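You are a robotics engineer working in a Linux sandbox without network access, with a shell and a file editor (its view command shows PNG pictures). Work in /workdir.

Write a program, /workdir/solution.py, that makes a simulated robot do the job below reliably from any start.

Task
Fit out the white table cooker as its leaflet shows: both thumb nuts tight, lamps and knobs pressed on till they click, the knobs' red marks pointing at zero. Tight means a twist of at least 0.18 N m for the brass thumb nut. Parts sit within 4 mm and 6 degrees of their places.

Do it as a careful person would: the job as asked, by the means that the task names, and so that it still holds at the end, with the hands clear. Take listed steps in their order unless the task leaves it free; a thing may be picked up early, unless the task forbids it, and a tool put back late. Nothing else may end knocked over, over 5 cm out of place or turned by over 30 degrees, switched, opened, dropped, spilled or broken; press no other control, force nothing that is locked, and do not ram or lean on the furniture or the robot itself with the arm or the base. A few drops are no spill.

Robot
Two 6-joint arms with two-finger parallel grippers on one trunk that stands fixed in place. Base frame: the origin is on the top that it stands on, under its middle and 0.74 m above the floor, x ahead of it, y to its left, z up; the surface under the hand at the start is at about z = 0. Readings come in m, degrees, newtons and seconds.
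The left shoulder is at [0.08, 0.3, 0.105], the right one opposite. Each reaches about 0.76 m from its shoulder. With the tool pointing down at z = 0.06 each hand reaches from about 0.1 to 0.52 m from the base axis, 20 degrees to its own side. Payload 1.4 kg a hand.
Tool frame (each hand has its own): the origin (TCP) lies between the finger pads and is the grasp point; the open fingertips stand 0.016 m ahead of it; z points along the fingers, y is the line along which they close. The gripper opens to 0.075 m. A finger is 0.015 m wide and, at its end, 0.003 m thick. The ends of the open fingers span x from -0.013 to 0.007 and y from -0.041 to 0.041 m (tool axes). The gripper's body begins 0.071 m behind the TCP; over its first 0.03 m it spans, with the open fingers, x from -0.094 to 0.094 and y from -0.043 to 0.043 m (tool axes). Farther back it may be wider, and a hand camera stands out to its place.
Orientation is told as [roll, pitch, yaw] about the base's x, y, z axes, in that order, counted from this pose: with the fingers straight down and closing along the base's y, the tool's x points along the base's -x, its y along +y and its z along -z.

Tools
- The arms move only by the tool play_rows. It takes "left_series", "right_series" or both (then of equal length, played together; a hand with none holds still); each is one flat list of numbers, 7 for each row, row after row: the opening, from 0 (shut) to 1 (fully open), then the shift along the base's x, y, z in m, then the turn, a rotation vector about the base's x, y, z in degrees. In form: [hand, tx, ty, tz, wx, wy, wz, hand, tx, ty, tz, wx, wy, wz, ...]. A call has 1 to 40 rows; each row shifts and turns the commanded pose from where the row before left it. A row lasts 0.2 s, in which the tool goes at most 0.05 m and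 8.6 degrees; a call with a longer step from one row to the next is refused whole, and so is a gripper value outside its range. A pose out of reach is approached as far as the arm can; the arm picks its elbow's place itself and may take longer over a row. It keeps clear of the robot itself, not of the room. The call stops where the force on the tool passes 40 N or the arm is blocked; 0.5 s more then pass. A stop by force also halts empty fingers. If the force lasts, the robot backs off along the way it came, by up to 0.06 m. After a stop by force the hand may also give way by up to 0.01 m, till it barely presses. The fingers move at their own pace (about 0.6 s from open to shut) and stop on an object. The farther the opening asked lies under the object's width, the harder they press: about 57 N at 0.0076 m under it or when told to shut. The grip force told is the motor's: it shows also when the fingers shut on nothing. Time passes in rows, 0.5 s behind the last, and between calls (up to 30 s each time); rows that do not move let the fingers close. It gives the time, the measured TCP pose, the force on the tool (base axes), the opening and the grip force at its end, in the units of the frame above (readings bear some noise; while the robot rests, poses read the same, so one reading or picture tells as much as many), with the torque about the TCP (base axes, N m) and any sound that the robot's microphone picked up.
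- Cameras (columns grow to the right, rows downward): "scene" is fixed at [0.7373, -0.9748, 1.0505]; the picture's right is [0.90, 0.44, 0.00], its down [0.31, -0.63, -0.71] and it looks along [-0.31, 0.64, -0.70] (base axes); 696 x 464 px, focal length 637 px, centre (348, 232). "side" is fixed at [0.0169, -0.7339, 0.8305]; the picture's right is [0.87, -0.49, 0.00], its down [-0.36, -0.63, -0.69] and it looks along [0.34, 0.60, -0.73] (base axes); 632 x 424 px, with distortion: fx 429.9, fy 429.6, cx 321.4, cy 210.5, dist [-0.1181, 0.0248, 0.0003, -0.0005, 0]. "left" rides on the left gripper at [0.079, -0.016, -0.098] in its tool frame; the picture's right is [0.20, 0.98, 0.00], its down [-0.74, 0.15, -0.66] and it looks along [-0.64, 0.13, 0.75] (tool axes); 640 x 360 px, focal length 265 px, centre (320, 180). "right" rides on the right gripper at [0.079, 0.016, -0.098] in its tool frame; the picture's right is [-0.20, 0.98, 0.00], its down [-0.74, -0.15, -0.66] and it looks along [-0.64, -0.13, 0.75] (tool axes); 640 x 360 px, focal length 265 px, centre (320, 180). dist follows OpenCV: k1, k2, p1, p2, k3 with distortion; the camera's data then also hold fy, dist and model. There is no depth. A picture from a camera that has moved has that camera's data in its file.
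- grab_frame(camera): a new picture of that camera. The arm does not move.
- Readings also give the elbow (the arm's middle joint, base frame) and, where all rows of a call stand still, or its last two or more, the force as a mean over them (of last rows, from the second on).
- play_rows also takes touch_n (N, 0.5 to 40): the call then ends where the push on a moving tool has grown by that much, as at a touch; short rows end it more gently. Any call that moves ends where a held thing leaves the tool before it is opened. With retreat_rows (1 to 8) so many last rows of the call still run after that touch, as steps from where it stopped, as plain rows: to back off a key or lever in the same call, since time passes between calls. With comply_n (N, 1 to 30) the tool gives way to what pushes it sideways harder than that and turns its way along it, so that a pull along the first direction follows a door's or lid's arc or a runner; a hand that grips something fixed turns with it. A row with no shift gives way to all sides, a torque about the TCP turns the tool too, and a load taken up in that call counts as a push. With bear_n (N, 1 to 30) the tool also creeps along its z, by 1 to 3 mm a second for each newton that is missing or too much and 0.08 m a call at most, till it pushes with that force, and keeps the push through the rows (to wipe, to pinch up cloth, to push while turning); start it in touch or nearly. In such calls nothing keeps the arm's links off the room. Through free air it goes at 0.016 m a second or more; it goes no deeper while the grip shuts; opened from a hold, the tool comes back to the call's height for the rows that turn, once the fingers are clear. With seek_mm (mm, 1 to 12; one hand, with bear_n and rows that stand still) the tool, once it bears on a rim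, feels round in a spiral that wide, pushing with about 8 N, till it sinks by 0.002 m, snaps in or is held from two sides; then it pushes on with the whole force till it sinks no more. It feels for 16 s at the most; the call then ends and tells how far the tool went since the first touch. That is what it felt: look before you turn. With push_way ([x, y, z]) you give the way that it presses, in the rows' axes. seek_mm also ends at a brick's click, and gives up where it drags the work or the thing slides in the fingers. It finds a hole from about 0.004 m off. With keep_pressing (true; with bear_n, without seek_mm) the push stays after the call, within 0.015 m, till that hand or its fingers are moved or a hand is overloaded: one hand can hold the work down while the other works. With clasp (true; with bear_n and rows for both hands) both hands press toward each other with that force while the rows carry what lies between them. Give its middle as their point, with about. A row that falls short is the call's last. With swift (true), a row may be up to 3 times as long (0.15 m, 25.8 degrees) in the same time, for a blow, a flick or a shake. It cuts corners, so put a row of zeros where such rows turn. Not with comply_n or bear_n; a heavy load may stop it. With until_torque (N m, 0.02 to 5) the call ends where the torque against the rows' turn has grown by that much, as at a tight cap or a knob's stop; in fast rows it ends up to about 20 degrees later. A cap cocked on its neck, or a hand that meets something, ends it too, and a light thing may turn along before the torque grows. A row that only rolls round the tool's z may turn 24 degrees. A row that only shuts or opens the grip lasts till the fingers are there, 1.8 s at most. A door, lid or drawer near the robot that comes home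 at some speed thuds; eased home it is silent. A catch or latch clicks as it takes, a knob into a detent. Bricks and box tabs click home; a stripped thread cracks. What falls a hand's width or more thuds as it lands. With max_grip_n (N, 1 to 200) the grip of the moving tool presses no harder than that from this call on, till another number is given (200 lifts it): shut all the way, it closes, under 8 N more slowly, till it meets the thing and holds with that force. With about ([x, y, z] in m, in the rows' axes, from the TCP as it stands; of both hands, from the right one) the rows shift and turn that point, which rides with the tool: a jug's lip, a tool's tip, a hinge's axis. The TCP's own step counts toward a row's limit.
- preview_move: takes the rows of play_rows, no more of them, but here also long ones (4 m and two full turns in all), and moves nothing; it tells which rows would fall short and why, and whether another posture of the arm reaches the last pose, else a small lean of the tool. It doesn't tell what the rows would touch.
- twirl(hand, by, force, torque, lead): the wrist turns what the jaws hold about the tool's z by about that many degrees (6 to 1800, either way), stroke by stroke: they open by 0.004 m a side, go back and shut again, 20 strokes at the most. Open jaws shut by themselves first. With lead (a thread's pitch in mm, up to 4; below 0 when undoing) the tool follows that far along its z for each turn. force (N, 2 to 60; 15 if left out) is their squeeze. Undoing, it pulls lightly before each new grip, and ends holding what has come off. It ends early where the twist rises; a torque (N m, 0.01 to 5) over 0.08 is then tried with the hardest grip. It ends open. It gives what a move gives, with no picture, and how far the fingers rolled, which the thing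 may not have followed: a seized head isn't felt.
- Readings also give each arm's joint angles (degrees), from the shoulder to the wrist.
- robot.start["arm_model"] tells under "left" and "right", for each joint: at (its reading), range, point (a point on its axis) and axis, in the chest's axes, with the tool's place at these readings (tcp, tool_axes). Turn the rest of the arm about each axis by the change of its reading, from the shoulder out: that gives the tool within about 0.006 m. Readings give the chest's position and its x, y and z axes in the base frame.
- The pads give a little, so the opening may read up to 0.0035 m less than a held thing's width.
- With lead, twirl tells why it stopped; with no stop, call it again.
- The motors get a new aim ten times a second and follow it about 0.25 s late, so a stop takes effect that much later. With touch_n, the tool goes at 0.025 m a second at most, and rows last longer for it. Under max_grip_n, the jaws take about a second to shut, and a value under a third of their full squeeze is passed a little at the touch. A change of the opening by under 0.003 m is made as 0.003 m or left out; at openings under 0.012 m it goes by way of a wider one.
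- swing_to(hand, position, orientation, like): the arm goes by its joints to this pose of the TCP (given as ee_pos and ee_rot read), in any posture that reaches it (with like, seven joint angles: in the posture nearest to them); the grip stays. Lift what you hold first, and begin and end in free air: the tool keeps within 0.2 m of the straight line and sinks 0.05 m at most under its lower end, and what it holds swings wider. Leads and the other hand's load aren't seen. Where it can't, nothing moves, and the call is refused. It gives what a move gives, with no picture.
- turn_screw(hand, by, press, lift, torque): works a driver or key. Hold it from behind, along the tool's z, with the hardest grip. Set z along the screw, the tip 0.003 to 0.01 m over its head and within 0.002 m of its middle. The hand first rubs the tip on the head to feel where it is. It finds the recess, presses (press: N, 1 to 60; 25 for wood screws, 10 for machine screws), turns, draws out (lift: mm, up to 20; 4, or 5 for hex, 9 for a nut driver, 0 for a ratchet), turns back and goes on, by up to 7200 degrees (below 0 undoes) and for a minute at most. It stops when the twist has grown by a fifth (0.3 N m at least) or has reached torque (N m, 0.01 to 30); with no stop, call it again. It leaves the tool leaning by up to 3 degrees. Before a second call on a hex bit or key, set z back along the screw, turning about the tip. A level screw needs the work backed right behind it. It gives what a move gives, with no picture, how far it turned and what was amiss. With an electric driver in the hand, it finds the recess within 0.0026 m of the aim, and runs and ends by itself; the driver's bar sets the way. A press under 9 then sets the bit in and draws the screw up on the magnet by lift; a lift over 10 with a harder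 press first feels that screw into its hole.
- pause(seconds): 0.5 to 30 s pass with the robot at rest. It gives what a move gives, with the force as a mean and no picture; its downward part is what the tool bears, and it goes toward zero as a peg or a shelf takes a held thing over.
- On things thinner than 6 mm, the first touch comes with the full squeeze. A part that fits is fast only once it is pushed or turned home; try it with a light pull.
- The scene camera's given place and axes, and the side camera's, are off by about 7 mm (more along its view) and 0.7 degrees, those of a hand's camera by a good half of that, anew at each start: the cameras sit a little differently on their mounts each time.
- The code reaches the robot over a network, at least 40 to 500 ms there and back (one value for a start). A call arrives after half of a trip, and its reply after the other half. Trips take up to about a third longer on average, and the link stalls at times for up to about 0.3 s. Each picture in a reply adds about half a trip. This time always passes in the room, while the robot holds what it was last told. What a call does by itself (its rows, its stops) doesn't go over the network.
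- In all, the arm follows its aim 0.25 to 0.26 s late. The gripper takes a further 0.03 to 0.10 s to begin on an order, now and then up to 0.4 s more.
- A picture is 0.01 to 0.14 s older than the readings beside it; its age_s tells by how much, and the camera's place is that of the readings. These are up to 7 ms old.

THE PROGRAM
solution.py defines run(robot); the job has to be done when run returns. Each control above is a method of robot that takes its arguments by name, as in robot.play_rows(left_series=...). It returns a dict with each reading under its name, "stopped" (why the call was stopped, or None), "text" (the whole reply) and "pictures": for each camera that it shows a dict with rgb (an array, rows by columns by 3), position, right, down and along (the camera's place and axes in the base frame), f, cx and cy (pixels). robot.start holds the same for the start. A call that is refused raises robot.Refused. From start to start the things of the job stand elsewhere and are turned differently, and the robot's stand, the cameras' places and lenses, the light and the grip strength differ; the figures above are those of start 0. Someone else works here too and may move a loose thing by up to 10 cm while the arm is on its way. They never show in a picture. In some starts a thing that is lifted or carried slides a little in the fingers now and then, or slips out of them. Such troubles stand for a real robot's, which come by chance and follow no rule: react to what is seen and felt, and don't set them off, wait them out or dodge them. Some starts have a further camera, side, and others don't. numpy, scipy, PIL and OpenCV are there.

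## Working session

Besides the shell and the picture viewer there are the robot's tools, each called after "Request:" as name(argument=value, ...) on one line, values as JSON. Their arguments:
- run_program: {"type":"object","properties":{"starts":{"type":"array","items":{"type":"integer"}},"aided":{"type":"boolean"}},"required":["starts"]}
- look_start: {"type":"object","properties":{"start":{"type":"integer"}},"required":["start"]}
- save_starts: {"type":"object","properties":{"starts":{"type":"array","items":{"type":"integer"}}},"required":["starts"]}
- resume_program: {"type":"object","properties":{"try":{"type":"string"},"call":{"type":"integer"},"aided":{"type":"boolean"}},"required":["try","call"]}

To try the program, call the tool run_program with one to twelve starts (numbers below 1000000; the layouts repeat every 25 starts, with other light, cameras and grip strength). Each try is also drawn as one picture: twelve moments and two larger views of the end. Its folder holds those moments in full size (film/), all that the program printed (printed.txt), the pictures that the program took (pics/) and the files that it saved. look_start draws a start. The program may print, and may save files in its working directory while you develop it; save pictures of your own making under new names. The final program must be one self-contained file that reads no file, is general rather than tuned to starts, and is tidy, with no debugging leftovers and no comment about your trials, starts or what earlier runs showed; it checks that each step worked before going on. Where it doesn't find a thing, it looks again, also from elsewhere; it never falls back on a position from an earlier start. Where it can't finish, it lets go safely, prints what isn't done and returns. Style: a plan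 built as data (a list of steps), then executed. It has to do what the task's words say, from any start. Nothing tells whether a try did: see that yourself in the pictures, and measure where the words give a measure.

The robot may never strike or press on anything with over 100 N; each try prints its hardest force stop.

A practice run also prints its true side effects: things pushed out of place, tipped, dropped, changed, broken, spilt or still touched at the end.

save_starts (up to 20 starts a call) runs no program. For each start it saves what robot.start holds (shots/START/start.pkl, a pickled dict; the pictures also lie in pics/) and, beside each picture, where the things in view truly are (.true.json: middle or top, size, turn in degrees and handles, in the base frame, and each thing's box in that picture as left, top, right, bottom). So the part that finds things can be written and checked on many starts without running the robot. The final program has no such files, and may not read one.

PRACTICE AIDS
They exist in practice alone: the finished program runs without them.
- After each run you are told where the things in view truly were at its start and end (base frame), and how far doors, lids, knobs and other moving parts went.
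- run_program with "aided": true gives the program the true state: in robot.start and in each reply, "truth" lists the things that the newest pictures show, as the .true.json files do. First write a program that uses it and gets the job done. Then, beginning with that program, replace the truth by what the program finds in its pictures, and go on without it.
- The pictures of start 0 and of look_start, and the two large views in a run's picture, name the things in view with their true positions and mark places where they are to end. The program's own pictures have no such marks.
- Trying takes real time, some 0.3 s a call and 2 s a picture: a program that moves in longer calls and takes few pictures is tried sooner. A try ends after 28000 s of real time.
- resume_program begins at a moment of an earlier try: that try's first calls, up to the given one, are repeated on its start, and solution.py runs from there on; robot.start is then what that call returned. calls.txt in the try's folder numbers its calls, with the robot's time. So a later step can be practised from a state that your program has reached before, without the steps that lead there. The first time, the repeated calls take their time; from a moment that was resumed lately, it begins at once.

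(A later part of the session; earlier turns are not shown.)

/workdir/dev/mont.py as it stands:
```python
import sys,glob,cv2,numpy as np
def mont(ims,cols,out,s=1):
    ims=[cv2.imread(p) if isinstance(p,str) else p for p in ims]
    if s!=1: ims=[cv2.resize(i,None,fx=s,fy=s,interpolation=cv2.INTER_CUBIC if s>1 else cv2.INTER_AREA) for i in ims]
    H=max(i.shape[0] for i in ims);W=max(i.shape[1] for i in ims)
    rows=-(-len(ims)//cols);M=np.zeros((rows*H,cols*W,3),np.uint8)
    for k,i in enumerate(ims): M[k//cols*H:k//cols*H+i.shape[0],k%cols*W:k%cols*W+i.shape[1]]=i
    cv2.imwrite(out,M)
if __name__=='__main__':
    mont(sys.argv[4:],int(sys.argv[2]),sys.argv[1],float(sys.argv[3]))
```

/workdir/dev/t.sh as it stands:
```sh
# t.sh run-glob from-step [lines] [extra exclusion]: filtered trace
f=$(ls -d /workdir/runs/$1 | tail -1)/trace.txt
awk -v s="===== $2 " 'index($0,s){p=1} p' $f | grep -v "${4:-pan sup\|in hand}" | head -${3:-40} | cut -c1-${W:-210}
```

Request:
run_program(starts=[160,161,162,163,164,165,166,167,168,159])

```text
start 160: the program ran to its end; ended at 1816 s after 944 calls; force stops 0; side effects: none; picture: runs/032_start160/film.png
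truly, at the start (base frame, m): table cooker pan middle [0.326, -0.01, 0.027], turned 90.0 degrees; support spring middle [0.45, -0.31, 0.018], turned 156.0 degrees; support spring middle [0.354, -0.312, 0.018], turned -29.0 degrees; support spring middle [0.486, -0.399, 0.01], turned 177.0 degrees; cooker element middle [0.229, -0.345, 0.023], turned 180.0 degrees; energy regulator middle [0.488, 0.425, 0.029], turned -8.0 degrees; support spring middle [0.357, -0.358, 0.018], turned 113.0 degrees; support spring middle [0.361, -0.391, 0.018], turned 102.0 degrees; support spring middle [0.381, -0.443, 0.018], turned -55.0 degrees; cooker element middle [0.229, 0.33, 0.023], turned 180.0 degrees; energy regulator middle [0.487, 0.355, 0.029], turned -108.0 degrees; porcelain terminal block middle [0.463, 0.232, 0.018], turned 28.0 degrees; suppressor capacitor middle [0.407, 0.248, 0.019], turned 90.0 degrees; control panel middle [0.131, -0.01, 0.026], turned 90.0 degrees; brass thumb nut middle [0.359, 0.244, 0.015], turned -90.0 degrees; control knob middle [0.381, 0.354, 0.017], turned 90.0 degrees
truly, at the end (base frame, m): table cooker pan middle [0.326, -0.01, 0.027], turned 90.0 degrees; support spring middle [0.286, 0.043, 0.018], turned -158.0 degrees; support spring middle [0.286, 0.132, 0.018], turned -11.0 degrees; cooker element middle [0.299, -0.109, 0.043], turned -179.0 degrees; energy regulator middle [0.433, -0.108, 0.032], turned 90.0 degrees; support spring middle [0.365, 0.089, 0.018], turned -76.0 degrees; support spring middle [0.286, -0.064, 0.018], turned 135.0 degrees; cooker element middle [0.299, 0.089, 0.043], turned 179.0 degrees; energy regulator middle [0.432, 0.087, 0.032], turned 90.0 degrees; porcelain terminal block middle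 [0.213, -0.01, 0.018], turned -90.0 degrees; suppressor capacitor middle [0.392, -0.009, 0.019], turned 91.0 degrees; control panel middle [0.432, -0.01, 0.037], turned 90.0 degrees; brass thumb nut middle [0.432, -0.176, 0.046], turned 86.0 degrees; control knob middle [0.433, -0.108, 0.052], turned 90.0 degrees; orange pilot lamp middle [0.432, -0.038, 0.036], turned 177.0 degrees; brass thumb nut middle [0.432, 0.156, 0.046], turned 93.0 degrees
fit right regulator: the fingers do not get down round the energy regulator
fit right regulator: the part does not go into its place
fit left regulator: the fingers do not get down round the energy regulator
fit left regulator: the fingers do not get down round the energy regulator
fit right element: the right arm was stopped: stopped in row 6 (right hand): the held thing left the tool; the commanded pose is now the measured one
the element has slipped out of the right hand
fit right element: the right element does not sit in its place
open []
calls 944 sim 1816 real 3507 cpu 158

start 161: the program ran to its end; ended at 1751 s after 827 calls; force stops 0; side effects: none; picture: runs/032_start161/film.png
truly, at the start (base frame, m): table cooker pan middle [0.34, -0.013, 0.027], turned 91.0 degrees; support spring middle [0.393, -0.334, 0.018], turned 59.0 degrees; support spring middle [0.376, -0.444, 0.018], turned 90.0 degrees; support spring middle [0.444, -0.228, 0.007], turned -1.0 degrees; cooker element middle [0.229, -0.345, 0.023], turned 180.0 degrees; energy regulator middle [0.449, 0.402, 0.032], turned 90.0 degrees; support spring middle [0.471, -0.355, 0.018], turned -148.0 degrees; support spring middle [0.392, -0.248, 0.018], turned -13.0 degrees; support spring middle [0.355, -0.39,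 0.018], turned 165.0 degrees; cooker element middle [0.229, 0.33, 0.023], turned 180.0 degrees; energy regulator middle [0.449, 0.328, 0.032], turned 90.0 degrees; porcelain terminal block middle [0.484, 0.235, 0.016], turned -136.0 degrees; suppressor capacitor middle [0.407, 0.248, 0.019], turned 90.0 degrees; control panel middle [0.14, 0.014, 0.026], turned 91.0 degrees; brass thumb nut middle [0.352, 0.212, 0.012], turned -7.0 degrees; control knob middle [0.381, 0.354, 0.017], turned 90.0 degrees
truly, at the end (base frame, m): table cooker pan middle [0.34, -0.013, 0.027], turned 91.0 degrees; support spring middle [0.299, 0.039, 0.018], turned 142.0 degrees; support spring middle [0.301, -0.157, 0.018], turned -143.0 degrees; support spring middle [0.379, -0.111, 0.018], turned -64.0 degrees; cooker element middle [0.314, -0.113, 0.043], turned -179.0 degrees; energy regulator middle [0.444, 0.087, 0.032], turned 91.0 degrees; support spring middle [0.376, 0.086, 0.018], turned -83.0 degrees; support spring middle [0.297, 0.13, 0.018], turned -157.0 degrees; support spring middle [0.299, -0.067, 0.018], turned -97.0 degrees; cooker element middle [0.312, 0.086, 0.043], turned 180.0 degrees; energy regulator middle [0.446, -0.11, 0.032], turned 91.0 degrees; porcelain terminal block middle [0.227, -0.015, 0.018], turned 91.0 degrees; suppressor capacitor middle [0.405, -0.011, 0.019], turned 91.0 degrees; control panel middle [0.445, -0.012, 0.037], turned 90.0 degrees; brass thumb nut middle [0.444, 0.155, 0.046], turned -113.0 degrees; control knob middle [0.446, -0.11, 0.052], turned 92.0 degrees
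fit spring 6: the support spring lay otherwise than it had seemed
fit left regulator: the fingers do not get down round the energy regulator
fit left regulator: the energy regulator was not where it had been
open []
calls 827 sim 1751 real 3511 cpu 167

start 162: the program ran to its end; ended at 2348 s after 964 calls; force stops 0; side effects: none; picture: runs/032_start162/film.png
truly, at the start (base frame, m): table cooker pan middle [0.326, -0.01, 0.027], turned 90.0 degrees; support spring middle [0.353, -0.327, 0.018], turned 10.0 degrees; support spring middle [0.493, -0.379, 0.007], turned 88.0 degrees; support spring middle [0.43, -0.228, 0.007], turned -1.0 degrees; cooker element middle [0.229, -0.345, 0.023], turned 180.0 degrees; energy regulator middle [0.45, 0.43, 0.032], turned -176.0 degrees; support spring middle [0.349, -0.406, 0.018], turned -146.0 degrees; support spring middle [0.484, -0.413, 0.01], turned -98.0 degrees; support spring middle [0.442, -0.403, 0.018], turned -174.0 degrees; cooker element middle [0.229, 0.33, 0.023], turned 180.0 degrees; energy regulator middle [0.487, 0.319, 0.029], turned -107.0 degrees; porcelain terminal block middle [0.456, 0.254, 0.018], turned 90.0 degrees; suppressor capacitor middle [0.292, 0.451, 0.008], turned 170.0 degrees; control panel middle [0.131, -0.01, 0.026], turned 90.0 degrees; brass thumb nut middle [0.399, 0.251, 0.015], turned 14.0 degrees; control knob middle [0.381, 0.354, 0.017], turned 90.0 degrees
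truly, at the end (base frame, m): table cooker pan middle [0.326, -0.01, 0.027], turned 90.0 degrees; support spring middle [0.285, 0.134, 0.018], turned 3.0 degrees; support spring middle [0.363, -0.109, 0.018], turned 77.0 degrees; support spring middle [0.285, -0.153, 0.018], turned 172.0 degrees; cooker element middle [0.298, -0.108, 0.043], turned -180.0 degrees; energy regulator middle [0.433, -0.109, 0.032], turned 90.0 degrees; support spring middle [0.286, 0.043, 0.018], turned 162.0 degrees; support spring middle [0.286, -0.063, 0.018], turned -114.0 degrees; support spring middle [0.364, 0.087, 0.018], turned -173.0 degrees; cooker element middle [0.301, 0.087, 0.043], turned 178.0 degrees; energy regulator middle [0.432, 0.088, 0.032], turned 90.0 degrees; porcelain terminal block middle [0.213, -0.009, 0.018], turned -90.0 degrees; suppressor capacitor middle [0.391, -0.011, 0.019], turned 90.0 degrees; control panel middle [0.432, -0.011, 0.037], turned 90.0 degrees; brass thumb nut middle [0.432, -0.176, 0.046], turned -93.0 degrees; control knob middle [0.433, -0.109, 0.052], turned 90.0 degrees
fit left regulator: the part does not go into its place
fit right element: the right arm was stopped: stopped in row 1 (right hand): the held thing left the tool; the commanded pose is now the measured one
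the element has slipped out of the right hand
open []
calls 964 sim 2348 real 4351 cpu 170

start 163: the program ran to its end; ended at 1876 s after 899 calls; force stops 0; side effects: none; picture: runs/032_start163/film.png
truly, at the start (base frame, m): table cooker pan middle [0.326, -0.01, 0.027], turned 90.0 degrees; support spring middle [0.417, -0.335, 0.018], turned 95.0 degrees; support spring middle [0.439, -0.224, 0.007], turned 175.0 degrees; support spring middle [0.355, -0.353, 0.018], turned -75.0 degrees; cooker element middle [0.229, -0.345, 0.023], turned 180.0 degrees; energy regulator middle [0.449, 0.402, 0.032], turned 90.0 degrees; support spring middle [0.366, -0.315, 0.018], turned 17.0 degrees; support spring middle [0.445, -0.385, 0.018], turned -160.0 degrees; support spring middle [0.486, -0.295, 0.01], turned -72.0 degrees; cooker element middle [0.229, 0.33, 0.023], turned 180.0 degrees; energy regulator middle [0.449, 0.328, 0.032], turned 90.0 degrees; porcelain terminal block middle [0.464, 0.275, 0.018], turned -166.0 degrees; suppressor capacitor middle [0.482, 0.215, 0.011], turned 0.0 degrees; control panel middle [0.131, -0.01, 0.026], turned 90.0 degrees; brass thumb nut middle [0.359, 0.244, 0.015], turned -90.0 degrees; control knob middle [0.396, 0.345, 0.017], turned -83.0 degrees
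truly, at the end (base frame, m): table cooker pan middle [0.326, -0.01, 0.027], turned 90.0 degrees; support spring middle [0.285, 0.043, 0.018], turned 69.0 degrees; support spring middle [0.285, -0.153, 0.018], turned 173.0 degrees; support spring middle [0.363, 0.088, 0.018], turned 144.0 degrees; cooker element middle [0.299, -0.109, 0.043], turned -180.0 degrees; energy regulator middle [0.432, 0.089, 0.032], turned 90.0 degrees; support spring middle [0.286, 0.134, 0.018], turned -36.0 degrees; support spring middle [0.285, -0.064, 0.018], turned -138.0 degrees; support spring middle [0.363, -0.108, 0.018], turned -69.0 degrees; cooker element middle [0.298, 0.088, 0.043], turned -179.0 degrees; energy regulator middle [0.431, -0.109, 0.032], turned 90.0 degrees; porcelain terminal block middle [0.213, -0.009, 0.018], turned 90.0 degrees; suppressor capacitor middle [0.391, -0.01, 0.019], turned -90.0 degrees; control panel middle [0.432, -0.01, 0.037], turned 90.0 degrees; brass thumb nut middle [0.432, -0.176, 0.046], turned 166.0 degrees; control knob middle [0.431, -0.109, 0.052], turned 91.0 degrees
fit spring 2: the fingers do not get down round the support spring
fit spring 5: the fingers do not get down round the support spring
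fit spring 5: the fingers do not get down round the support spring
fit right thumb nut: the thumb nut was not where it had been
open []
calls 899 sim 1876 real 3686 cpu 171

start 164: the program ran to its end; ended at 2073 s after 1007 calls; force stops 0; side effects: none; picture: runs/032_start164/film.png
truly, at the start (base frame, m): table cooker pan middle [0.326, -0.01, 0.027], turned 90.0 degrees; support spring middle [0.361, -0.455, 0.01], turned 89.0 degrees; support spring middle [0.493, -0.316, 0.007], turned 90.0 degrees; support spring middle [0.394, -0.388, 0.018], turned -104.0 degrees; cooker element middle [0.229, -0.345, 0.023], turned 180.0 degrees; energy regulator middle [0.486, 0.396, 0.029], turned -103.0 degrees; support spring middle [0.407, -0.444, 0.018], turned -131.0 degrees; support spring middle [0.43, -0.355, 0.018], turned 57.0 degrees; support spring middle [0.349, -0.235, 0.01], turned 87.0 degrees; cooker element middle [0.23, 0.33, 0.023], turned -178.0 degrees; energy regulator middle [0.45, 0.336, 0.032], turned 92.0 degrees; porcelain terminal block middle [0.46, 0.262, 0.018], turned 92.0 degrees; suppressor capacitor middle [0.403, 0.278, 0.019], turned 173.0 degrees; control panel middle [0.129, -0.004, 0.026], turned 92.0 degrees; brass thumb nut middle [0.424, 0.224, 0.01], turned -111.0 degrees; control knob middle [0.381, 0.359, 0.017], turned 92.0 degrees
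truly, at the end (base frame, m): table cooker pan middle [0.326, -0.01, 0.027], turned 90.0 degrees; support spring middle [0.285, -0.062, 0.018], turned 168.0 degrees; cooker element middle [0.299, -0.109, 0.043], turned -180.0 degrees; energy regulator middle [0.431, 0.087, 0.032], turned 90.0 degrees; support spring middle [0.285, -0.153, 0.018], turned -147.0 degrees; support spring middle [0.286, 0.132, 0.018], turned 48.0 degrees; cooker element middle [0.3, 0.088, 0.043], turned 178.0 degrees; energy regulator middle [0.432, -0.108, 0.032], turned 90.0 degrees; porcelain terminal block middle [0.214, -0.009, 0.018], turned -90.0 degrees; suppressor capacitor middle [0.392, -0.01, 0.019], turned 90.0 degrees; control panel middle [0.432, -0.01, 0.037], turned 90.0 degrees; brass thumb nut middle [0.432, 0.156, 0.046], turned 119.0 degrees; control knob middle [0.432, -0.108, 0.052], turned 89.0 degrees; orange pilot lamp middle [0.432, -0.038, 0.036], turned 127.0 degrees; brass thumb nut middle [0.432, -0.176, 0.046], turned 40.0 degrees; control knob middle [0.431, 0.087, 0.052], turned 89.0 degrees
fit right regulator: the energy regulator was not where it had been
fit left regulator: the part does not go into its place
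fit orange lamp: the fingers do not get down round the orange lamp
open []
calls 1007 sim 2073 real 3926 cpu 203

start 165: the program ran to its end; ended at 1740 s after 840 calls; force stops 0; side effects: none; picture: runs/032_start165/film.png
truly, at the start (base frame, m): table cooker pan middle [0.349, -0.008, 0.027], turned 89.0 degrees; support spring middle [0.385, -0.361, 0.018], turned -95.0 degrees; support spring middle [0.415, -0.307, 0.018], turned 137.0 degrees; support spring middle [0.445, -0.465, 0.007], turned 179.0 degrees; cooker element middle [0.229, -0.345, 0.023], turned 180.0 degrees; energy regulator middle [0.439, 0.382, 0.032], turned 2.0 degrees; support spring middle [0.387, -0.235, 0.01], turned -172.0 degrees; support spring middle [0.485, -0.36, 0.01], turned 73.0 degrees; support spring middle [0.402, -0.462, 0.007], turned 0.0 degrees; cooker element middle [0.229, 0.33, 0.023], turned 180.0 degrees; energy regulator middle [0.449, 0.328, 0.032], turned 90.0 degrees; porcelain terminal block middle [0.481, 0.261, 0.017], turned -123.0 degrees; suppressor capacitor middle [0.493, 0.393, 0.008], turned -134.0 degrees; control panel middle [0.14, 0.0, 0.026], turned 90.0 degrees; brass thumb nut middle [0.359, 0.244, 0.015], turned -90.0 degrees; control knob middle [0.381, 0.354, 0.017], turned 90.0 degrees
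truly, at the end (base frame, m): table cooker pan middle [0.349, -0.008, 0.027], turned 89.0 degrees; support spring middle [0.388, 0.09, 0.018], turned 35.0 degrees; support spring middle [0.309, 0.046, 0.018], turned -141.0 degrees; support spring middle [0.386, -0.106, 0.018], turned 158.0 degrees; cooker element middle [0.32, -0.105, 0.043], turned 180.0 degrees; energy regulator middle [0.456, 0.09, 0.032], turned 89.0 degrees; support spring middle [0.307, -0.06, 0.018], turned 61.0 degrees; support spring middle [0.307, -0.151, 0.018], turned -65.0 degrees; cooker element middle [0.324, 0.089, 0.043], turned 177.0 degrees; energy regulator middle [0.454, -0.107, 0.032], turned 89.0 degrees; porcelain terminal block middle [0.237, -0.006, 0.018], turned -90.0 degrees; suppressor capacitor middle [0.415, -0.008, 0.019], turned -91.0 degrees; control panel middle [0.454, -0.008, 0.037], turned 89.0 degrees; brass thumb nut middle [0.453, -0.175, 0.046], turned 124.0 degrees; control knob middle [0.454, -0.107, 0.052], turned 90.0 degrees; orange pilot lamp middle [0.454, -0.036, 0.036], turned 8.0 degrees
fit spring 5: the right arm has not got where it was sent
fit spring 5: the right arm has not got where it was sent
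fit spring 5: the support spring was not where it had been
fit spring 5: the right arm has not got where it was sent
open []
calls 840 sim 1740 real 3365 cpu 162

start 166: the program ran to its end; ended at 2617 s after 1388 calls; force stops 0; side effects: none; picture: runs/032_start166/film.png
truly, at the start (base frame, m): table cooker pan middle [0.341, -0.003, 0.027], turned 93.0 degrees; support spring middle [0.411, -0.308, 0.018], turned 165.0 degrees; support spring middle [0.406, -0.421, 0.018], turned 138.0 degrees; support spring middle [0.359, -0.351, 0.018], turned 52.0 degrees; cooker element middle [0.229, -0.345, 0.023], turned 180.0 degrees; energy regulator middle [0.462, 0.424, 0.032], turned 15.0 degrees; support spring middle [0.458, -0.408, 0.018], turned -159.0 degrees; support spring middle [0.361, -0.454, 0.01], turned 90.0 degrees; support spring middle [0.486, -0.276, 0.01], turned -38.0 degrees; cooker element middle [0.229, 0.33, 0.023], turned 180.0 degrees; energy regulator middle [0.47, 0.349, 0.032], turned -176.0 degrees; porcelain terminal block middle [0.407, 0.308, 0.018], turned -179.0 degrees; suppressor capacitor middle [0.407, 0.248, 0.019], turned 90.0 degrees; control panel middle [0.131, -0.01, 0.026], turned 90.0 degrees; brass thumb nut middle [0.359, 0.244, 0.015], turned -90.0 degrees; control knob middle [0.381, 0.354, 0.017], turned 90.0 degrees
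truly, at the end (base frame, m): table cooker pan middle [0.341, -0.003, 0.027], turned 93.0 degrees; support spring middle [0.298, 0.046, 0.018], turned 101.0 degrees; support spring middle [0.303, -0.058, 0.018], turned -134.0 degrees; support spring middle [0.359, -0.351, 0.018], turned 52.0 degrees; cooker element middle [0.229, -0.345, 0.023], turned -180.0 degrees; energy regulator middle [0.462, 0.424, 0.032], turned 15.0 degrees; support spring middle [0.373, 0.097, 0.018], turned -108.0 degrees; support spring middle [0.309, -0.149, 0.018], turned -68.0 degrees; support spring middle [0.293, 0.138, 0.018], turned -19.0 degrees; cooker element middle [0.229, 0.33, 0.023], turned 180.0 degrees; energy regulator middle [0.47, 0.349, 0.032], turned -176.0 degrees; porcelain terminal block middle [0.407, 0.308, 0.018], turned -179.0 degrees; suppressor capacitor middle [0.407, 0.248, 0.019], turned 90.0 degrees; control panel middle [0.131, -0.01, 0.026], turned 90.0 degrees; brass thumb nut middle [0.359, 0.244, 0.015], turned -90.0 degrees; control knob middle [0.381, 0.354, 0.017], turned 90.0 degrees
fit spring 6: no support spring is to be found
fit spring 6: no support spring is to be found
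fit spring 6: no support spring is to be found
fit spring 6: the support spring was not where it had been
fit spring 6: no support spring is to be found
fit spring 6: no support spring is to be found
fit spring 6: no support spring is to be found
fit spring 6: no support spring is to be found
fit spring 6: no support spring is to be found
fit spring 6: no support spring is to be found
fit spring 6: no support spring is to be found
fit spring 6: no support spring is to be found
open [5, 6, 7, 8, 9, 10, 11, 12, 13, 14, 15, 16, 17, 18, 19, 20, 21, 22, 23, 24, 25, 26, 27, 28, 29, 30, 31]
calls 1388 sim 2617 real 3886 cpu 310

start 167: the program ran to its end; ended at 2015 s after 1011 calls; force stops 0; side effects: none; picture: runs/032_start167/film.png
truly, at the start (base frame, m): table cooker pan middle [0.35, 0.001, 0.027], turned 90.0 degrees; support spring middle [0.493, -0.287, 0.007], turned -94.0 degrees; support spring middle [0.492, -0.346, 0.007], turned -90.0 degrees; support spring middle [0.37, -0.315, 0.018], turned 100.0 degrees; cooker element middle [0.229, -0.345, 0.023], turned 180.0 degrees; energy regulator middle [0.461, 0.447, 0.029], turned 73.0 degrees; support spring middle [0.49, -0.447, 0.007], turned 68.0 degrees; support spring middle [0.347, -0.273, 0.018], turned -23.0 degrees; support spring middle [0.354, -0.352, 0.018], turned 47.0 degrees; cooker element middle [0.229, 0.33, 0.023], turned 180.0 degrees; energy regulator middle [0.485, 0.37, 0.03], turned -54.0 degrees; porcelain terminal block middle [0.459, 0.293, 0.018], turned 136.0 degrees; suppressor capacitor middle [0.407, 0.248, 0.019], turned 90.0 degrees; control panel middle [0.134, -0.031, 0.026], turned 98.0 degrees; brass thumb nut middle [0.359, 0.244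, 0.015], turned -90.0 degrees; control knob middle [0.381, 0.354, 0.017], turned 90.0 degrees
truly, at the end (base frame, m): table cooker pan middle [0.35, 0.001, 0.027], turned 90.0 degrees; support spring middle [0.31, -0.143, 0.018], turned 52.0 degrees; support spring middle [0.309, 0.053, 0.018], turned -146.0 degrees; cooker element middle [0.324, -0.098, 0.043], turned -179.0 degrees; support spring middle [0.388, -0.097, 0.018], turned 111.0 degrees; support spring middle [0.31, 0.143, 0.018], turned 52.0 degrees; support spring middle [0.386, 0.099, 0.018], turned -121.0 degrees; cooker element middle [0.323, 0.097, 0.043], turned 178.0 degrees; energy regulator middle [0.457, -0.097, 0.032], turned 90.0 degrees; porcelain terminal block middle [0.238, 0.0, 0.018], turned 90.0 degrees; suppressor capacitor middle [0.416, 0.0, 0.019], turned 89.0 degrees; control panel middle [0.457, 0.0, 0.037], turned 90.0 degrees; brass thumb nut middle [0.457, -0.165, 0.046], turned -47.0 degrees; control knob middle [0.457, -0.097, 0.052], turned 90.0 degrees; orange pilot lamp middle [0.457, -0.028, 0.036], turned 115.0 degrees; brass thumb nut middle [0.455, 0.167, 0.046], turned 120.0 degrees
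fit spring 5: the support spring lay otherwise than it had seemed
fit spring 6: the support spring lay otherwise than it had seemed
fit orange lamp: the fingers do not get down round the orange lamp
open []
calls 1011 sim 2015 real 4118 cpu 185

start 168: the program ran to its end; ended at 1633 s after 813 calls; force stops 0; side effects: none; picture: runs/032_start168/film.png
truly, at the start (base frame, m): table cooker pan middle [0.326, -0.01, 0.027], turned 90.0 degrees; support spring middle [0.469, -0.226, 0.007], turned -180.0 degrees; support spring middle [0.434, -0.343, 0.018], turned -178.0 degrees; support spring middle [0.354, -0.361, 0.018], turned 54.0 degrees; cooker element middle [0.229, -0.345, 0.023], turned 180.0 degrees; energy regulator middle [0.449, 0.402, 0.032], turned 90.0 degrees; support spring middle [0.326, -0.452, 0.01], turned 156.0 degrees; support spring middle [0.274, -0.452, 0.01], turned 61.0 degrees; support spring middle [0.396, -0.415, 0.018], turned 94.0 degrees; cooker element middle [0.229, 0.33, 0.023], turned 180.0 degrees; energy regulator middle [0.465, 0.298, 0.032], turned -1.0 degrees; porcelain terminal block middle [0.425, 0.239, 0.018], turned -133.0 degrees; suppressor capacitor middle [0.472, 0.444, 0.011], turned -178.0 degrees; control panel middle [0.131, -0.01, 0.026], turned 90.0 degrees; brass thumb nut middle [0.359, 0.244, 0.015], turned -90.0 degrees; control knob middle [0.381, 0.354, 0.017], turned 90.0 degrees
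truly, at the end (base frame, m): table cooker pan middle [0.326, -0.01, 0.027], turned 90.0 degrees; support spring middle [0.285, 0.133, 0.018], turned -41.0 degrees; cooker element middle [0.3, -0.108, 0.043], turned 180.0 degrees; energy regulator middle [0.432, 0.087, 0.032], turned 90.0 degrees; support spring middle [0.365, 0.088, 0.018], turned -51.0 degrees; cooker element middle [0.3, 0.09, 0.043], turned -180.0 degrees; energy regulator middle [0.433, -0.107, 0.032], turned 90.0 degrees; porcelain terminal block middle [0.214, -0.009, 0.018], turned 90.0 degrees; suppressor capacitor middle [0.392, -0.009, 0.019], turned 90.0 degrees; control panel middle [0.432, -0.01, 0.037], turned 90.0 degrees; brass thumb nut middle [0.432, -0.176, 0.046], turned 78.0 degrees; control knob middle [0.433, -0.107, 0.052], turned 92.0 degrees; orange pilot lamp middle [0.432, -0.038, 0.036], turned -62.0 degrees; brass thumb nut middle [0.432, 0.156, 0.046], turned -37.0 degrees; control knob middle [0.432, 0.087, 0.052], turned 91.0 degrees; red pilot lamp middle [0.432, 0.018, 0.036], turned -40.0 degrees
fit spring 5: the right arm was stopped: stopped in row 36 (right hand): the held thing left the tool; the commanded pose is now the measured one
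the support spring has slipped out of the right hand
open []
calls 813 sim 1633 real 3268 cpu 149

start 159: the program ran to its end; ended at 1843 s after 904 calls; force stops 0; side effects: none; picture: runs/032_start159/film.png
truly, at the start (base frame, m): table cooker pan middle [0.326, -0.01, 0.027], turned 90.0 degrees; support spring middle [0.356, -0.272, 0.018], turned -25.0 degrees; support spring middle [0.463, -0.427, 0.018], turned -46.0 degrees; support spring middle [0.355, -0.432, 0.018], turned 138.0 degrees; cooker element middle [0.229, -0.345, 0.023], turned 180.0 degrees; energy regulator middle [0.449, 0.402, 0.032], turned 90.0 degrees; support spring middle [0.413, -0.434, 0.018], turned -128.0 degrees; support spring middle [0.36, -0.365, 0.018], turned 137.0 degrees; support spring middle [0.246, -0.225, 0.007], turned 0.0 degrees; cooker element middle [0.239, 0.41, 0.023], turned 83.0 degrees; energy regulator middle [0.491, 0.318, 0.029], turned -41.0 degrees; porcelain terminal block middle [0.456, 0.237, 0.018], turned -148.0 degrees; suppressor capacitor middle [0.407, 0.248, 0.019], turned 90.0 degrees; control panel middle [0.131, -0.01, 0.026], turned 90.0 degrees; brass thumb nut middle [0.284, 0.248, 0.015], turned -147.0 degrees; control knob middle [0.381, 0.354, 0.017], turned 90.0 degrees
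truly, at the end (base frame, m): table cooker pan middle [0.326, -0.01, 0.027], turned 90.0 degrees; support spring middle [0.285, 0.134, 0.018], turned -4.0 degrees; support spring middle [0.364, 0.087, 0.018], turned 159.0 degrees; cooker element middle [0.298, -0.108, 0.043], turned -180.0 degrees; energy regulator middle [0.433, -0.109, 0.032], turned 90.0 degrees; support spring middle [0.286, -0.064, 0.018], turned -9.0 degrees; support spring middle [0.287, 0.042, 0.018], turned -84.0 degrees; cooker element middle [0.3, 0.088, 0.043], turned 180.0 degrees; energy regulator middle [0.433, 0.089, 0.032], turned 90.0 degrees; porcelain terminal block middle [0.214, -0.009, 0.018], turned 89.0 degrees; suppressor capacitor middle [0.392, -0.009, 0.019], turned -90.0 degrees; control panel middle [0.432, -0.01, 0.037], turned 90.0 degrees; brass thumb nut middle [0.432, -0.176, 0.046], turned -28.0 degrees; control knob middle [0.433, -0.109, 0.052], turned 90.0 degrees; orange pilot lamp middle [0.432, -0.038, 0.036], turned 71.0 degrees; brass thumb nut middle [0.432, 0.156, 0.046], turned 74.0 degrees
fit terminal block: the terminal block lay otherwise than it had seemed
press left knob: the left knob does not snap in
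open []
calls 904 sim 1842 real 3643 cpu 161
```

```bash
cd /workdir && export OMP_NUM_THREADS=1 && head -12 runs/032_start166/trace.txt | cut -c1-220; W=200 sh dev/t.sh 032_start166 5 40; cat dev/r4.py; cat dev/r22.py; cat dev/lib.py
```

```text
   6 find_pan 1 (np.float64(0.85), 920, array([0.338, 0.002, 0.002]))
  38 find_pan 2 (np.float64(0.92), 976, array([ 0.335, -0.01 ,  0.001]))
  67 board rack 0.77 [ 0.291 -0.34   0.   ] [ 0.293 -0.339 -0.   ] -0.8
  67 board board 0.61 [0.3   0.335 0.   ] [0.301 0.336 0.   ] -1.0
  67 missing ['support spring']
  67 ===== 0 fit spring 1 try 1 t 121 real 340
  67 plan support spring ['1.45 right', '-9.00 left'] tilt 15
  69 track support spring sup 0.74/0.74 n 28 mean 3.5 merit 1.09 moved [-0.9 -0.7 -0.0 | -0.0 0.0 1.0] #1
  70 grip off [-1.1 3.6 -0.2 | -0.1 -0.2 -0.0]
  72 grip off [-1.3 1.0 -2.1 | 0.0 -0.2 -0.1]
  73 width 14.1 of 15.0 force 29 [-0.4 0.6 -1.4 | -0.1 -0.2 -0.1]
  75 track support spring sup 0.72/0.73 n 24 mean 1.0 merit 0.84 moved [0.9 -0.3 0.1 | -0.6 -1.4 0.3] #2
 161 ===== 5 fit spring 6 try 1 t 306 real 666
 173 rescan [ 0.408 -0.358] missing ['support spring'] ['#29', '#30', '#31', '#32', '#33', '#34']
 186 rescan [0.408 0.362] missing ['support spring'] ['#35', '#36', '#37', '#38', '#39', '#40']
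 199 rescan [ 0.408 -0.118] missing ['support spring'] ['#41', '#42', '#43', '#44', '#45', '#46']
 212 rescan [0.408 0.122] missing ['support spring'] ['#47', '#48', '#49', '#50', '#51', '#52']
 225 rescan [ 0.208 -0.358] missing ['support spring'] ['#53', '#54', '#55', '#56', '#57', '#58']
 238 rescan [0.208 0.362] missing ['support spring'] ['#59', '#60', '#61', '#62', '#63', '#64']
 251 rescan [ 0.208 -0.118] missing ['support spring', 'thumb nut', 'thumb nut'] ['#65', '#66', '#67', '#68', '#69', '#70']
 264 rescan [0.208 0.122] missing ['support spring', 'thumb nut', 'thumb nut'] ['#71', '#72', '#73', '#74', '#75', '#76']
 264 TROUBLE no support spring is to be found 
 264 ===== 5 fit spring 6 try 2 t 490 real 932
 277 rescan [ 0.408 -0.358] missing ['support spring', 'thumb nut', 'thumb nut'] ['#77', '#78', '#79', '#80', '#81', '#82']
 290 rescan [0.408 0.362] missing ['support spring'] ['#83', '#84', '#85', '#86', '#87', '#88']
 303 rescan [ 0.408 -0.118] missing ['support spring'] ['#89', '#90', '#91', '#92', '#93', '#94']
 316 rescan [0.408 0.122] missing ['support spring'] ['#95', '#96', '#97', '#98', '#99', '#100']
 329 rescan [ 0.208 -0.358] missing ['support spring'] ['#101', '#102', '#103', '#104', '#105', '#106']
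 342 rescan [0.208 0.362] missing ['support spring'] ['#107', '#108', '#109', '#110', '#111', '#112']
 355 rescan [ 0.208 -0.118] missing ['support spring', 'thumb nut', 'thumb nut'] ['#113', '#114', '#115', '#116', '#117', '#118']
 368 rescan [0.208 0.122] missing ['support spring', 'thumb nut', 'thumb nut'] ['#119', '#120', '#121', '#122', '#123', '#124']
 368 TROUBLE no support spring is to be found 
 368 ===== 5 fit spring 6 try 3 t 688 real 1200
 381 rescan [ 0.408 -0.358] missing ['support spring', 'thumb nut', 'thumb nut'] ['#125', '#126', '#127', '#128', '#129', '#130']
 394 rescan [0.408 0.362] missing ['support spring'] ['#131', '#132', '#133', '#134', '#135', '#136']
 407 rescan [ 0.408 -0.118] missing ['support spring'] ['#137', '#138', '#139', '#140', '#141', '#142']
 420 rescan [0.408 0.122] missing ['support spring'] ['#143', '#144', '#145', '#146', '#147', '#148']
 433 rescan [ 0.208 -0.358] missing ['support spring'] ['#149', '#150', '#151', '#152', '#153', '#154']
 446 rescan [0.208 0.362] missing ['support spring'] ['#155', '#156', '#157', '#158', '#159', '#160']
 459 rescan [ 0.208 -0.118] missing ['support spring', 'thumb nut', 'thumb nut'] ['#161', '#162', '#163', '#164', '#165', '#166']
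 472 rescan [0.208 0.122] missing ['support spring', 'thumb nut', 'thumb nut'] ['#167', '#168', '#169', '#170', '#171', '#172']
 472 TROUBLE no support spring is to be found 
 472 ===== 5 fit spring 6 try 4 t 886 real 1434
 485 rescan [ 0.408 -0.358] missing ['support spring', 'thumb nut', 'thumb nut'] ['#173', '#174', '#175', '#176', '#177', '#178']
 498 rescan [0.408 0.362] missing ['support spring'] ['#179', '#180', '#181', '#182', '#183', '#184']
 511 rescan [ 0.408 -0.118] missing ['support spring'] ['#185', '#186', '#187', '#188', '#189', '#190']
 524 rescan [0.408 0.122] missing ['support spring'] ['#191', '#192', '#193', '#194', '#195', '#196']
 537 rescan [ 0.208 -0.358] missing [] ['#197', '#198', '#199', '#200', '#201', '#202']
 543 inspect support spring None ['#203', '#204', '#205']
 555 rescan [ 0.347 -0.338] missing ['support spring'] ['#206', '#207', '#208', '#209', '#210', '#211']
 555 TROUBLE the support spring was not where it had been 
 555 ===== 5 fit spring 6 try 5 t 1036 real 1644
# re-run the survey's search and compare with what the run had found
from lib import *
import lib
for d in sys.argv[1:]:
    d=glob.glob('runs/'+d)[0]
    fixed,views,_=pickle.load(open(d+'/survey.pkl','rb'));job,_=pickle.load(open(d+'/ck_00.pkl','rb'));t=time.time()
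    th=[Thing(KINDS[n],p) for n,p in fixed];F=search(PARTS,views,th,th[0].pose[:2,3]-(.03,0),(.23,.56))
    old=job.loose();want=list(PARTS)
    for f in F: want.remove(f.kind)
    near=lambda a,L:[b for b in L if b.kind is a.kind and norm(a.middle-b.middle)<.004]
    print(d[-3:],'%.0fs'%(time.time()-t),'missing',[k.name for k in want],'new',[(f.kind.name,(f.middle/MM).round()) for f in F if not near(f,old)],'gone',[(f.kind.name,(f.middle/MM).round()) for f in old if not near(f,F)],flush=True)
# search for things in recorded views: run ck calls... 
from lib import *
import lib,rec
lib.TRACE=2
d='runs/'+sys.argv[1];job,_=pickle.load(open(d+'/ck_%02d.pkl'%int(sys.argv[2]),'rb'));kind=PLAN[int(sys.argv[2])][1].kind
L=[e for e in rec.read(d,False) if 'refused' not in e[2]];views=[]
for m in range(int(sys.argv[3]),int(sys.argv[4])+1):
    if L[m][0]!='grab_frame': continue
    h=[x for x in job.hands if x.name==L[m][1]['camera']][0];h.note(L[m-1][2]);p=L[m][2]['pictures'][h.name];p['rgb']=cv2.imdecode(p['rgb'],1);views.append(View(h.arm,p,h.way,h.width))
c=np.array(list(map(float,sys.argv[5:7])));th=min([t for t in job.loose() if t.kind is kind],key=lambda t:norm(t.middle[:2]-c));job.things.remove(th)
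t0=time.time();F=search([kind],views,job.things,c,(.13,.13));print([(f.kind.name,f.middle,f.pose[2,:3],yaw_of(f.pose)/DEG,f.support) for f in F],time.time()-t0)
ims=[draw(v,F) for v in views];ims+=[ims[0]*0]*(-len(ims)%3);cv2.imwrite('v/a.png',np.vstack([np.hstack(ims[k:k+3]) for k in range(0,len(ims),3)]))
# loads the src modules into one namespace
import traceback,sys,glob,pickle,json,time,os; sys.path.insert(0,'/workdir/dev')
from mont import mont
for _f in sorted(glob.glob('/workdir/src/[a-z]_*.py')): exec(compile(open(_f).read(),_f,'exec'))
np.set_printoptions(precision=3,suppress=True,linewidth=170)
def bgr(i): return np.ascontiguousarray(i[...,::-1])
KINDS={k.name:k for k in [PAN,BOARD,RACK,REST,STAND,BENCH,*PARTS]}
def _kind(n): return KINDS[n]
SLOTS={s[1].name:s[1] for s in PLAN}
def _step(n): return SLOTS[n]
Kind.__reduce__=lambda s:(_kind,(s.name,))
Slot.__reduce__=lambda s:(_step,(s.name,))
Hand.__getstate__=lambda s:{k:v for k,v in s.__dict__.items() if k not in('robot',)}
DEV=type('D',(),dict(out=None,n=0,robot=None))
def mmdeg(s): return '['+' '.join('%.1f'%v for v in np.asarray(s)[:3]/MM)+' | '+' '.join('%.1f'%v for v in np.asarray(s)[3:]/DEG)+']'
def trace(*a):
    print('%4d'%(DEV.robot.n if DEV.robot else 0),*a,file=DEV.out or sys.stdout,flush=True)
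def draw(view,things,s=1,col=(0,255,0)):
    im=bgr((view.image*view.arm.white).clip(0,255).astype(np.uint8))
    if s!=1: im=cv2.resize(im,None,fx=s,fy=s,interpolation=cv2.INTER_CUBIC)
    for th in things:
        sh,T=th.kind.shape,th.pose
        k=sh.outline(apply(inv(T),view.eye))[0];X=apply(T,sh.points[k]);X=X[(X-view.eye)@view.frame[:3,2]>.02]
        for u in (view.project(X)+.5)*s-.5:
            if 0<=u[0]<im.shape[1]-1 and 0<=u[1]<im.shape[0]-1: im[int(u[1]+.5),int(u[0]+.5)]=col
    return im
def crop(w,things,X,half=.03,size=300):
    u=w.project(np.array(X));s=size/2/(half/max((X-w.eye)@w.frame[:3,2],.02)*w.focal)
    im=cv2.warpAffine(bgr((w.image*w.arm.white).clip(0,255).astype(np.uint8)),np.array([[s,0,size/2-u[0]*s],[0,s,size/2-u[1]*s]]),(size,size),flags=cv2.INTER_CUBIC)
    for th in things:
        sh,T=th.kind.shape,th.pose
        for p in (w.project(apply(T,sh.points[sh.outline(apply(inv(T),w.eye))[0]]))-u)*s+size/2:
            if 0<=p[0]<size-1 and 0<=p[1]<size-1: im[int(p[1]+.5),int(p[0]+.5)]=(0,255,0)
    return im
def show(view,things,close=True):
    if not DEV.out: return ''
    DEV.n+=1;os.makedirs('dbg',exist_ok=True)
    im=crop(view,things,things[0].middle,things[0].kind.shape.reach+.014,280) if close and things[0].kind.shape.reach<.05 else draw(view,things)
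    cv2.putText(im,str(DEV.n),(3,14),0,.5,(0,255,255),1);cv2.imwrite('dbg/%d.jpg'%DEV.n,im,[cv2.IMWRITE_JPEG_QUALITY,92]);return '#%d'%DEV.n
def wrap(angle, period=2 * math.pi): return (angle + period / 2) % period - period / 2
```

```bash
cd /workdir && export OMP_NUM_THREADS=1 && W=200 sh dev/t.sh 032_start165 4 70 'pan sup\|marks'
```

```text
 129 ===== 4 fit spring 5 try 1 t 258 real 602
 135 inspect support spring (np.float64(0.35), '[0.4 0.1 -0.0 | 0.0 -0.1 -5.4]', array([1.   , 0.021, 0.   ])) ['#21', '#22', '#23']
 135 plan support spring ['-9.00 right', '-9.00 left', '0.55 right'] tilt 23
 137 track support spring sup 0.65/0.63 n 38 mean 3.8 merit 1.00 moved [0.7 2.8 -0.0 | 0.0 -0.0 -6.2] #24
 138 grip off [-0.8 -0.6 0.4 | -0.2 -0.0 -0.1]
 139 width 13.2 of 15.0 force 31 [-0.9 -1.0 2.0 | -0.2 -0.1 0.2]
 141 track support spring sup 0.02/0.56 n 13 mean 3.5 merit 0.86 moved [0.0 -2.7 1.7 | -1.6 0.4 1.2] #25
 141 in hand 1 [-3.1 -0.3 -0.5 | 0.1 -1.5 -1.4]
 141 goal quality -9.0
 141 stopover [np.float64(0.7861473374290331), np.float64(3.0)] [ 0.158 -0.419  0.027]
 142 TROUBLE the right arm has not got where it was sent 
 142 ===== 4 fit spring 5 try 2 t 290 real 641
 143 goal quality -9.0
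 143 stopover [np.float64(0.7861473374290331), np.float64(3.0)] [ 0.158 -0.419  0.027]
 145 TROUBLE the right arm has not got where it was sent 
 145 ===== 4 fit spring 5 try 3 t 294 real 645
 146 goal quality -9.0
 146 stopover [np.float64(0.7861473374290331), np.float64(3.0)] [ 0.158 -0.419  0.027]
 148 BIAS RESET [-0.1    6.038  3.505 -9.428 -0.053  0.066]
 152 track support spring sup 0.00/0.00 n 16 mean -6.0 merit -0.60 moved [0.0 0.1 0.0 | -0.0 0.0 -0.0] #26
 159 inspect support spring None ['#27', '#28', '#29']
 171 rescan [ 0.158 -0.419] missing [] ['#30', '#31', '#32', '#33', '#34', '#35']
 171 TROUBLE the support spring was not where it had been 
 171 ===== 4 fit spring 5 try 4 t 335 real 701
 177 inspect support spring (np.float64(0.56), '[0.3 1.0 1.1 | 4.7 -0.4 0.4]', array([ 0., -0.,  1.])) ['#36', '#37', '#38']
 177 plan support spring ['1.50 right', '-9.00 left'] tilt 0
 180 track support spring sup 0.51/0.61 n 33 mean 3.3 merit 0.94 moved [1.2 -1.6 -0.0 | 0.0 0.0 0.3] #39
 181 grip off [-3.1 -1.1 -32.1 | -0.1 -0.4 -0.4]
 183 TROUBLE the right arm has not got where it was sent 
 183 ===== 4 fit spring 5 try 5 t 364 real 738
 183 plan support spring ['1.50 right', '-9.00 left'] tilt 0
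 187 track support spring sup 0.54/0.55 n 33 mean 4.1 merit 0.96 moved [-0.2 1.6 -0.0 | 0.0 -0.0 -0.5] #40
 188 grip off [0.0 0.9 0.5 | -0.0 0.1 0.1]
 189 width 13.2 of 15.0 force 30 [1.5 1.2 1.9 | -0.1 0.5 0.2]
 191 track support spring sup 0.54/0.77 n 15 mean 4.3 merit 1.17 moved [-2.2 0.2 -0.6 | 0.0 1.5 -0.4] #41
 191 in hand 1 [2.3 -0.2 0.6 | 0.2 1.5 0.4]
 191 goal quality 1.36
 193 track support spring sup 0.63/0.81 n 15 mean 4.0 merit 1.19 moved [-1.0 -1.2 -0.8 | 0.2 -0.5 -0.0] #42
 193 in hand 1 [1.6 -0.1 0.8 | 0.2 -0.5 0.0]
 195 dab 0 hover [2.2 1.5 8.2] aim [0. 0.] landed [-1.4 -1.3 -8.6] [-0.6  1.3 -0.3] [-0.2, 0.5, 0.2]
 197 track support spring sup 0.88/0.93 n 15 mean 3.0 merit 1.21 moved [-1.0 -1.2 -0.8 | 0.4 -0.8 0.1] #43
 197 in hand 1 [1.6 -0.1 0.8 | 0.2 -0.8 -0.1]
 197 seen [-0.2 -0.6 1.1 | 0.5 -0.7 0.1] high 1.2 early 0 IN
 200 track support spring sup 0.78/0.77 n 60 mean 4.0 merit 1.18 moved [-0.0 -0.7 -0.0 | -0.0 -0.0 0.4] #44
 200 CHECK spring 5 [-0.0 -0.7 -0.0 | -0.0 -0.0 0.4]
 200 ===== 5 fit spring 6 try 1 t 393 real 789
 206 inspect support spring (np.float64(0.36), '[0.6 -0.6 0.0 | -0.0 1.0 -0.2]', array([ 1.   , -0.011, -0.   ])) ['#45', '#46', '#47']
 206 plan support spring ['-0.13 right', '-9.00 left', '0.67 right'] tilt 23
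 208 track support spring sup 0.73/0.63 n 14 mean 3.2 merit 1.05 moved [1.2 -0.8 -0.0 | -0.0 0.0 1.0] #48
 209 grip off [0.3 0.2 -0.5 | -0.1 -0.0 0.1]
 210 width 13.5 of 15.0 force 31 [-0.8 0.3 1.6 | -0.3 0.2 -0.2]
 212 track support spring sup 0.73/0.50 n 21 mean 3.7 merit 1.08 moved [0.1 -0.5 0.1 | 2.5 0.0 -0.4] #49
 212 in hand 1 [0.5 -0.0 0.1 | -0.0 -2.5 0.4]
 212 goal quality -9.0
 212 stopover [np.float64(1.0), np.float64(3.0)] [ 0.358 -0.399  0.027]
 217 track support spring sup 0.86/0.87 n 46 mean 4.4 merit 1.30 moved [-0.9 2.9 -0.2 | 0.0 -0.0 0.6] #50
 217 plan support spring ['1.75 right', '-8.75 left'] tilt 0
 219 track support spring sup 0.72/0.78 n 59 mean 4.9 merit 1.27 moved [-0.5 -1.3 -0.1 | -0.0 -0.0 -1.1] #51
 220 grip off [-0.4 0.9 1.0 | 0.0 -0.2 -0.1]
 221 width 13.5 of 15.0 force 31 [-0.3 0.3 2.1 | 0.2 -0.2 -0.1]
 223 track support spring sup 0.92/0.96 n 15 mean 5.5 merit 1.50 moved [-0.1 -0.1 -0.2 | -2.4 1.8 -0.3] #52
 223 in hand 1 [-0.2 -0.0 0.2 | 0.1 -3.0 0.3]
 223 goal quality 1.32
 225 track support spring sup 0.67/0.80 n 14 mean 3.1 merit 1.09 moved [1.2 1.4 -0.6 | 4.0 -3.8 -0.1] #53
 225 in hand 1 [-1.9 0.1 0.5 | -0.2 -5.5 0.0]
 227 dab 0 hover [1.7 2.8 8.2] aim [0. 0.] landed [-0.7 -0.4 -8.8] [-1.   1.   0.1] [-1.3, -0.9, 0.3]
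 229 track support spring sup 0.70/0.76 n 16 mean 3.1 merit 1.01 moved [0.1 -0.1 -0.1 | 0.0 -0.4 0.2] #54
 229 in hand 1 [-0.1 -0.2 0.0 | 0.3 -0.3 -0.1]
 229 seen [-0.8 -0.4 1.6 | -4.1 3.3 0.3] high 2.3 early 0 IN
 232 track support spring sup 0.93/0.93 n 46 mean 3.0 merit 1.23 moved [-0.0 -0.4 -0.0 | 0.0 -0.0 -0.5] #55
```

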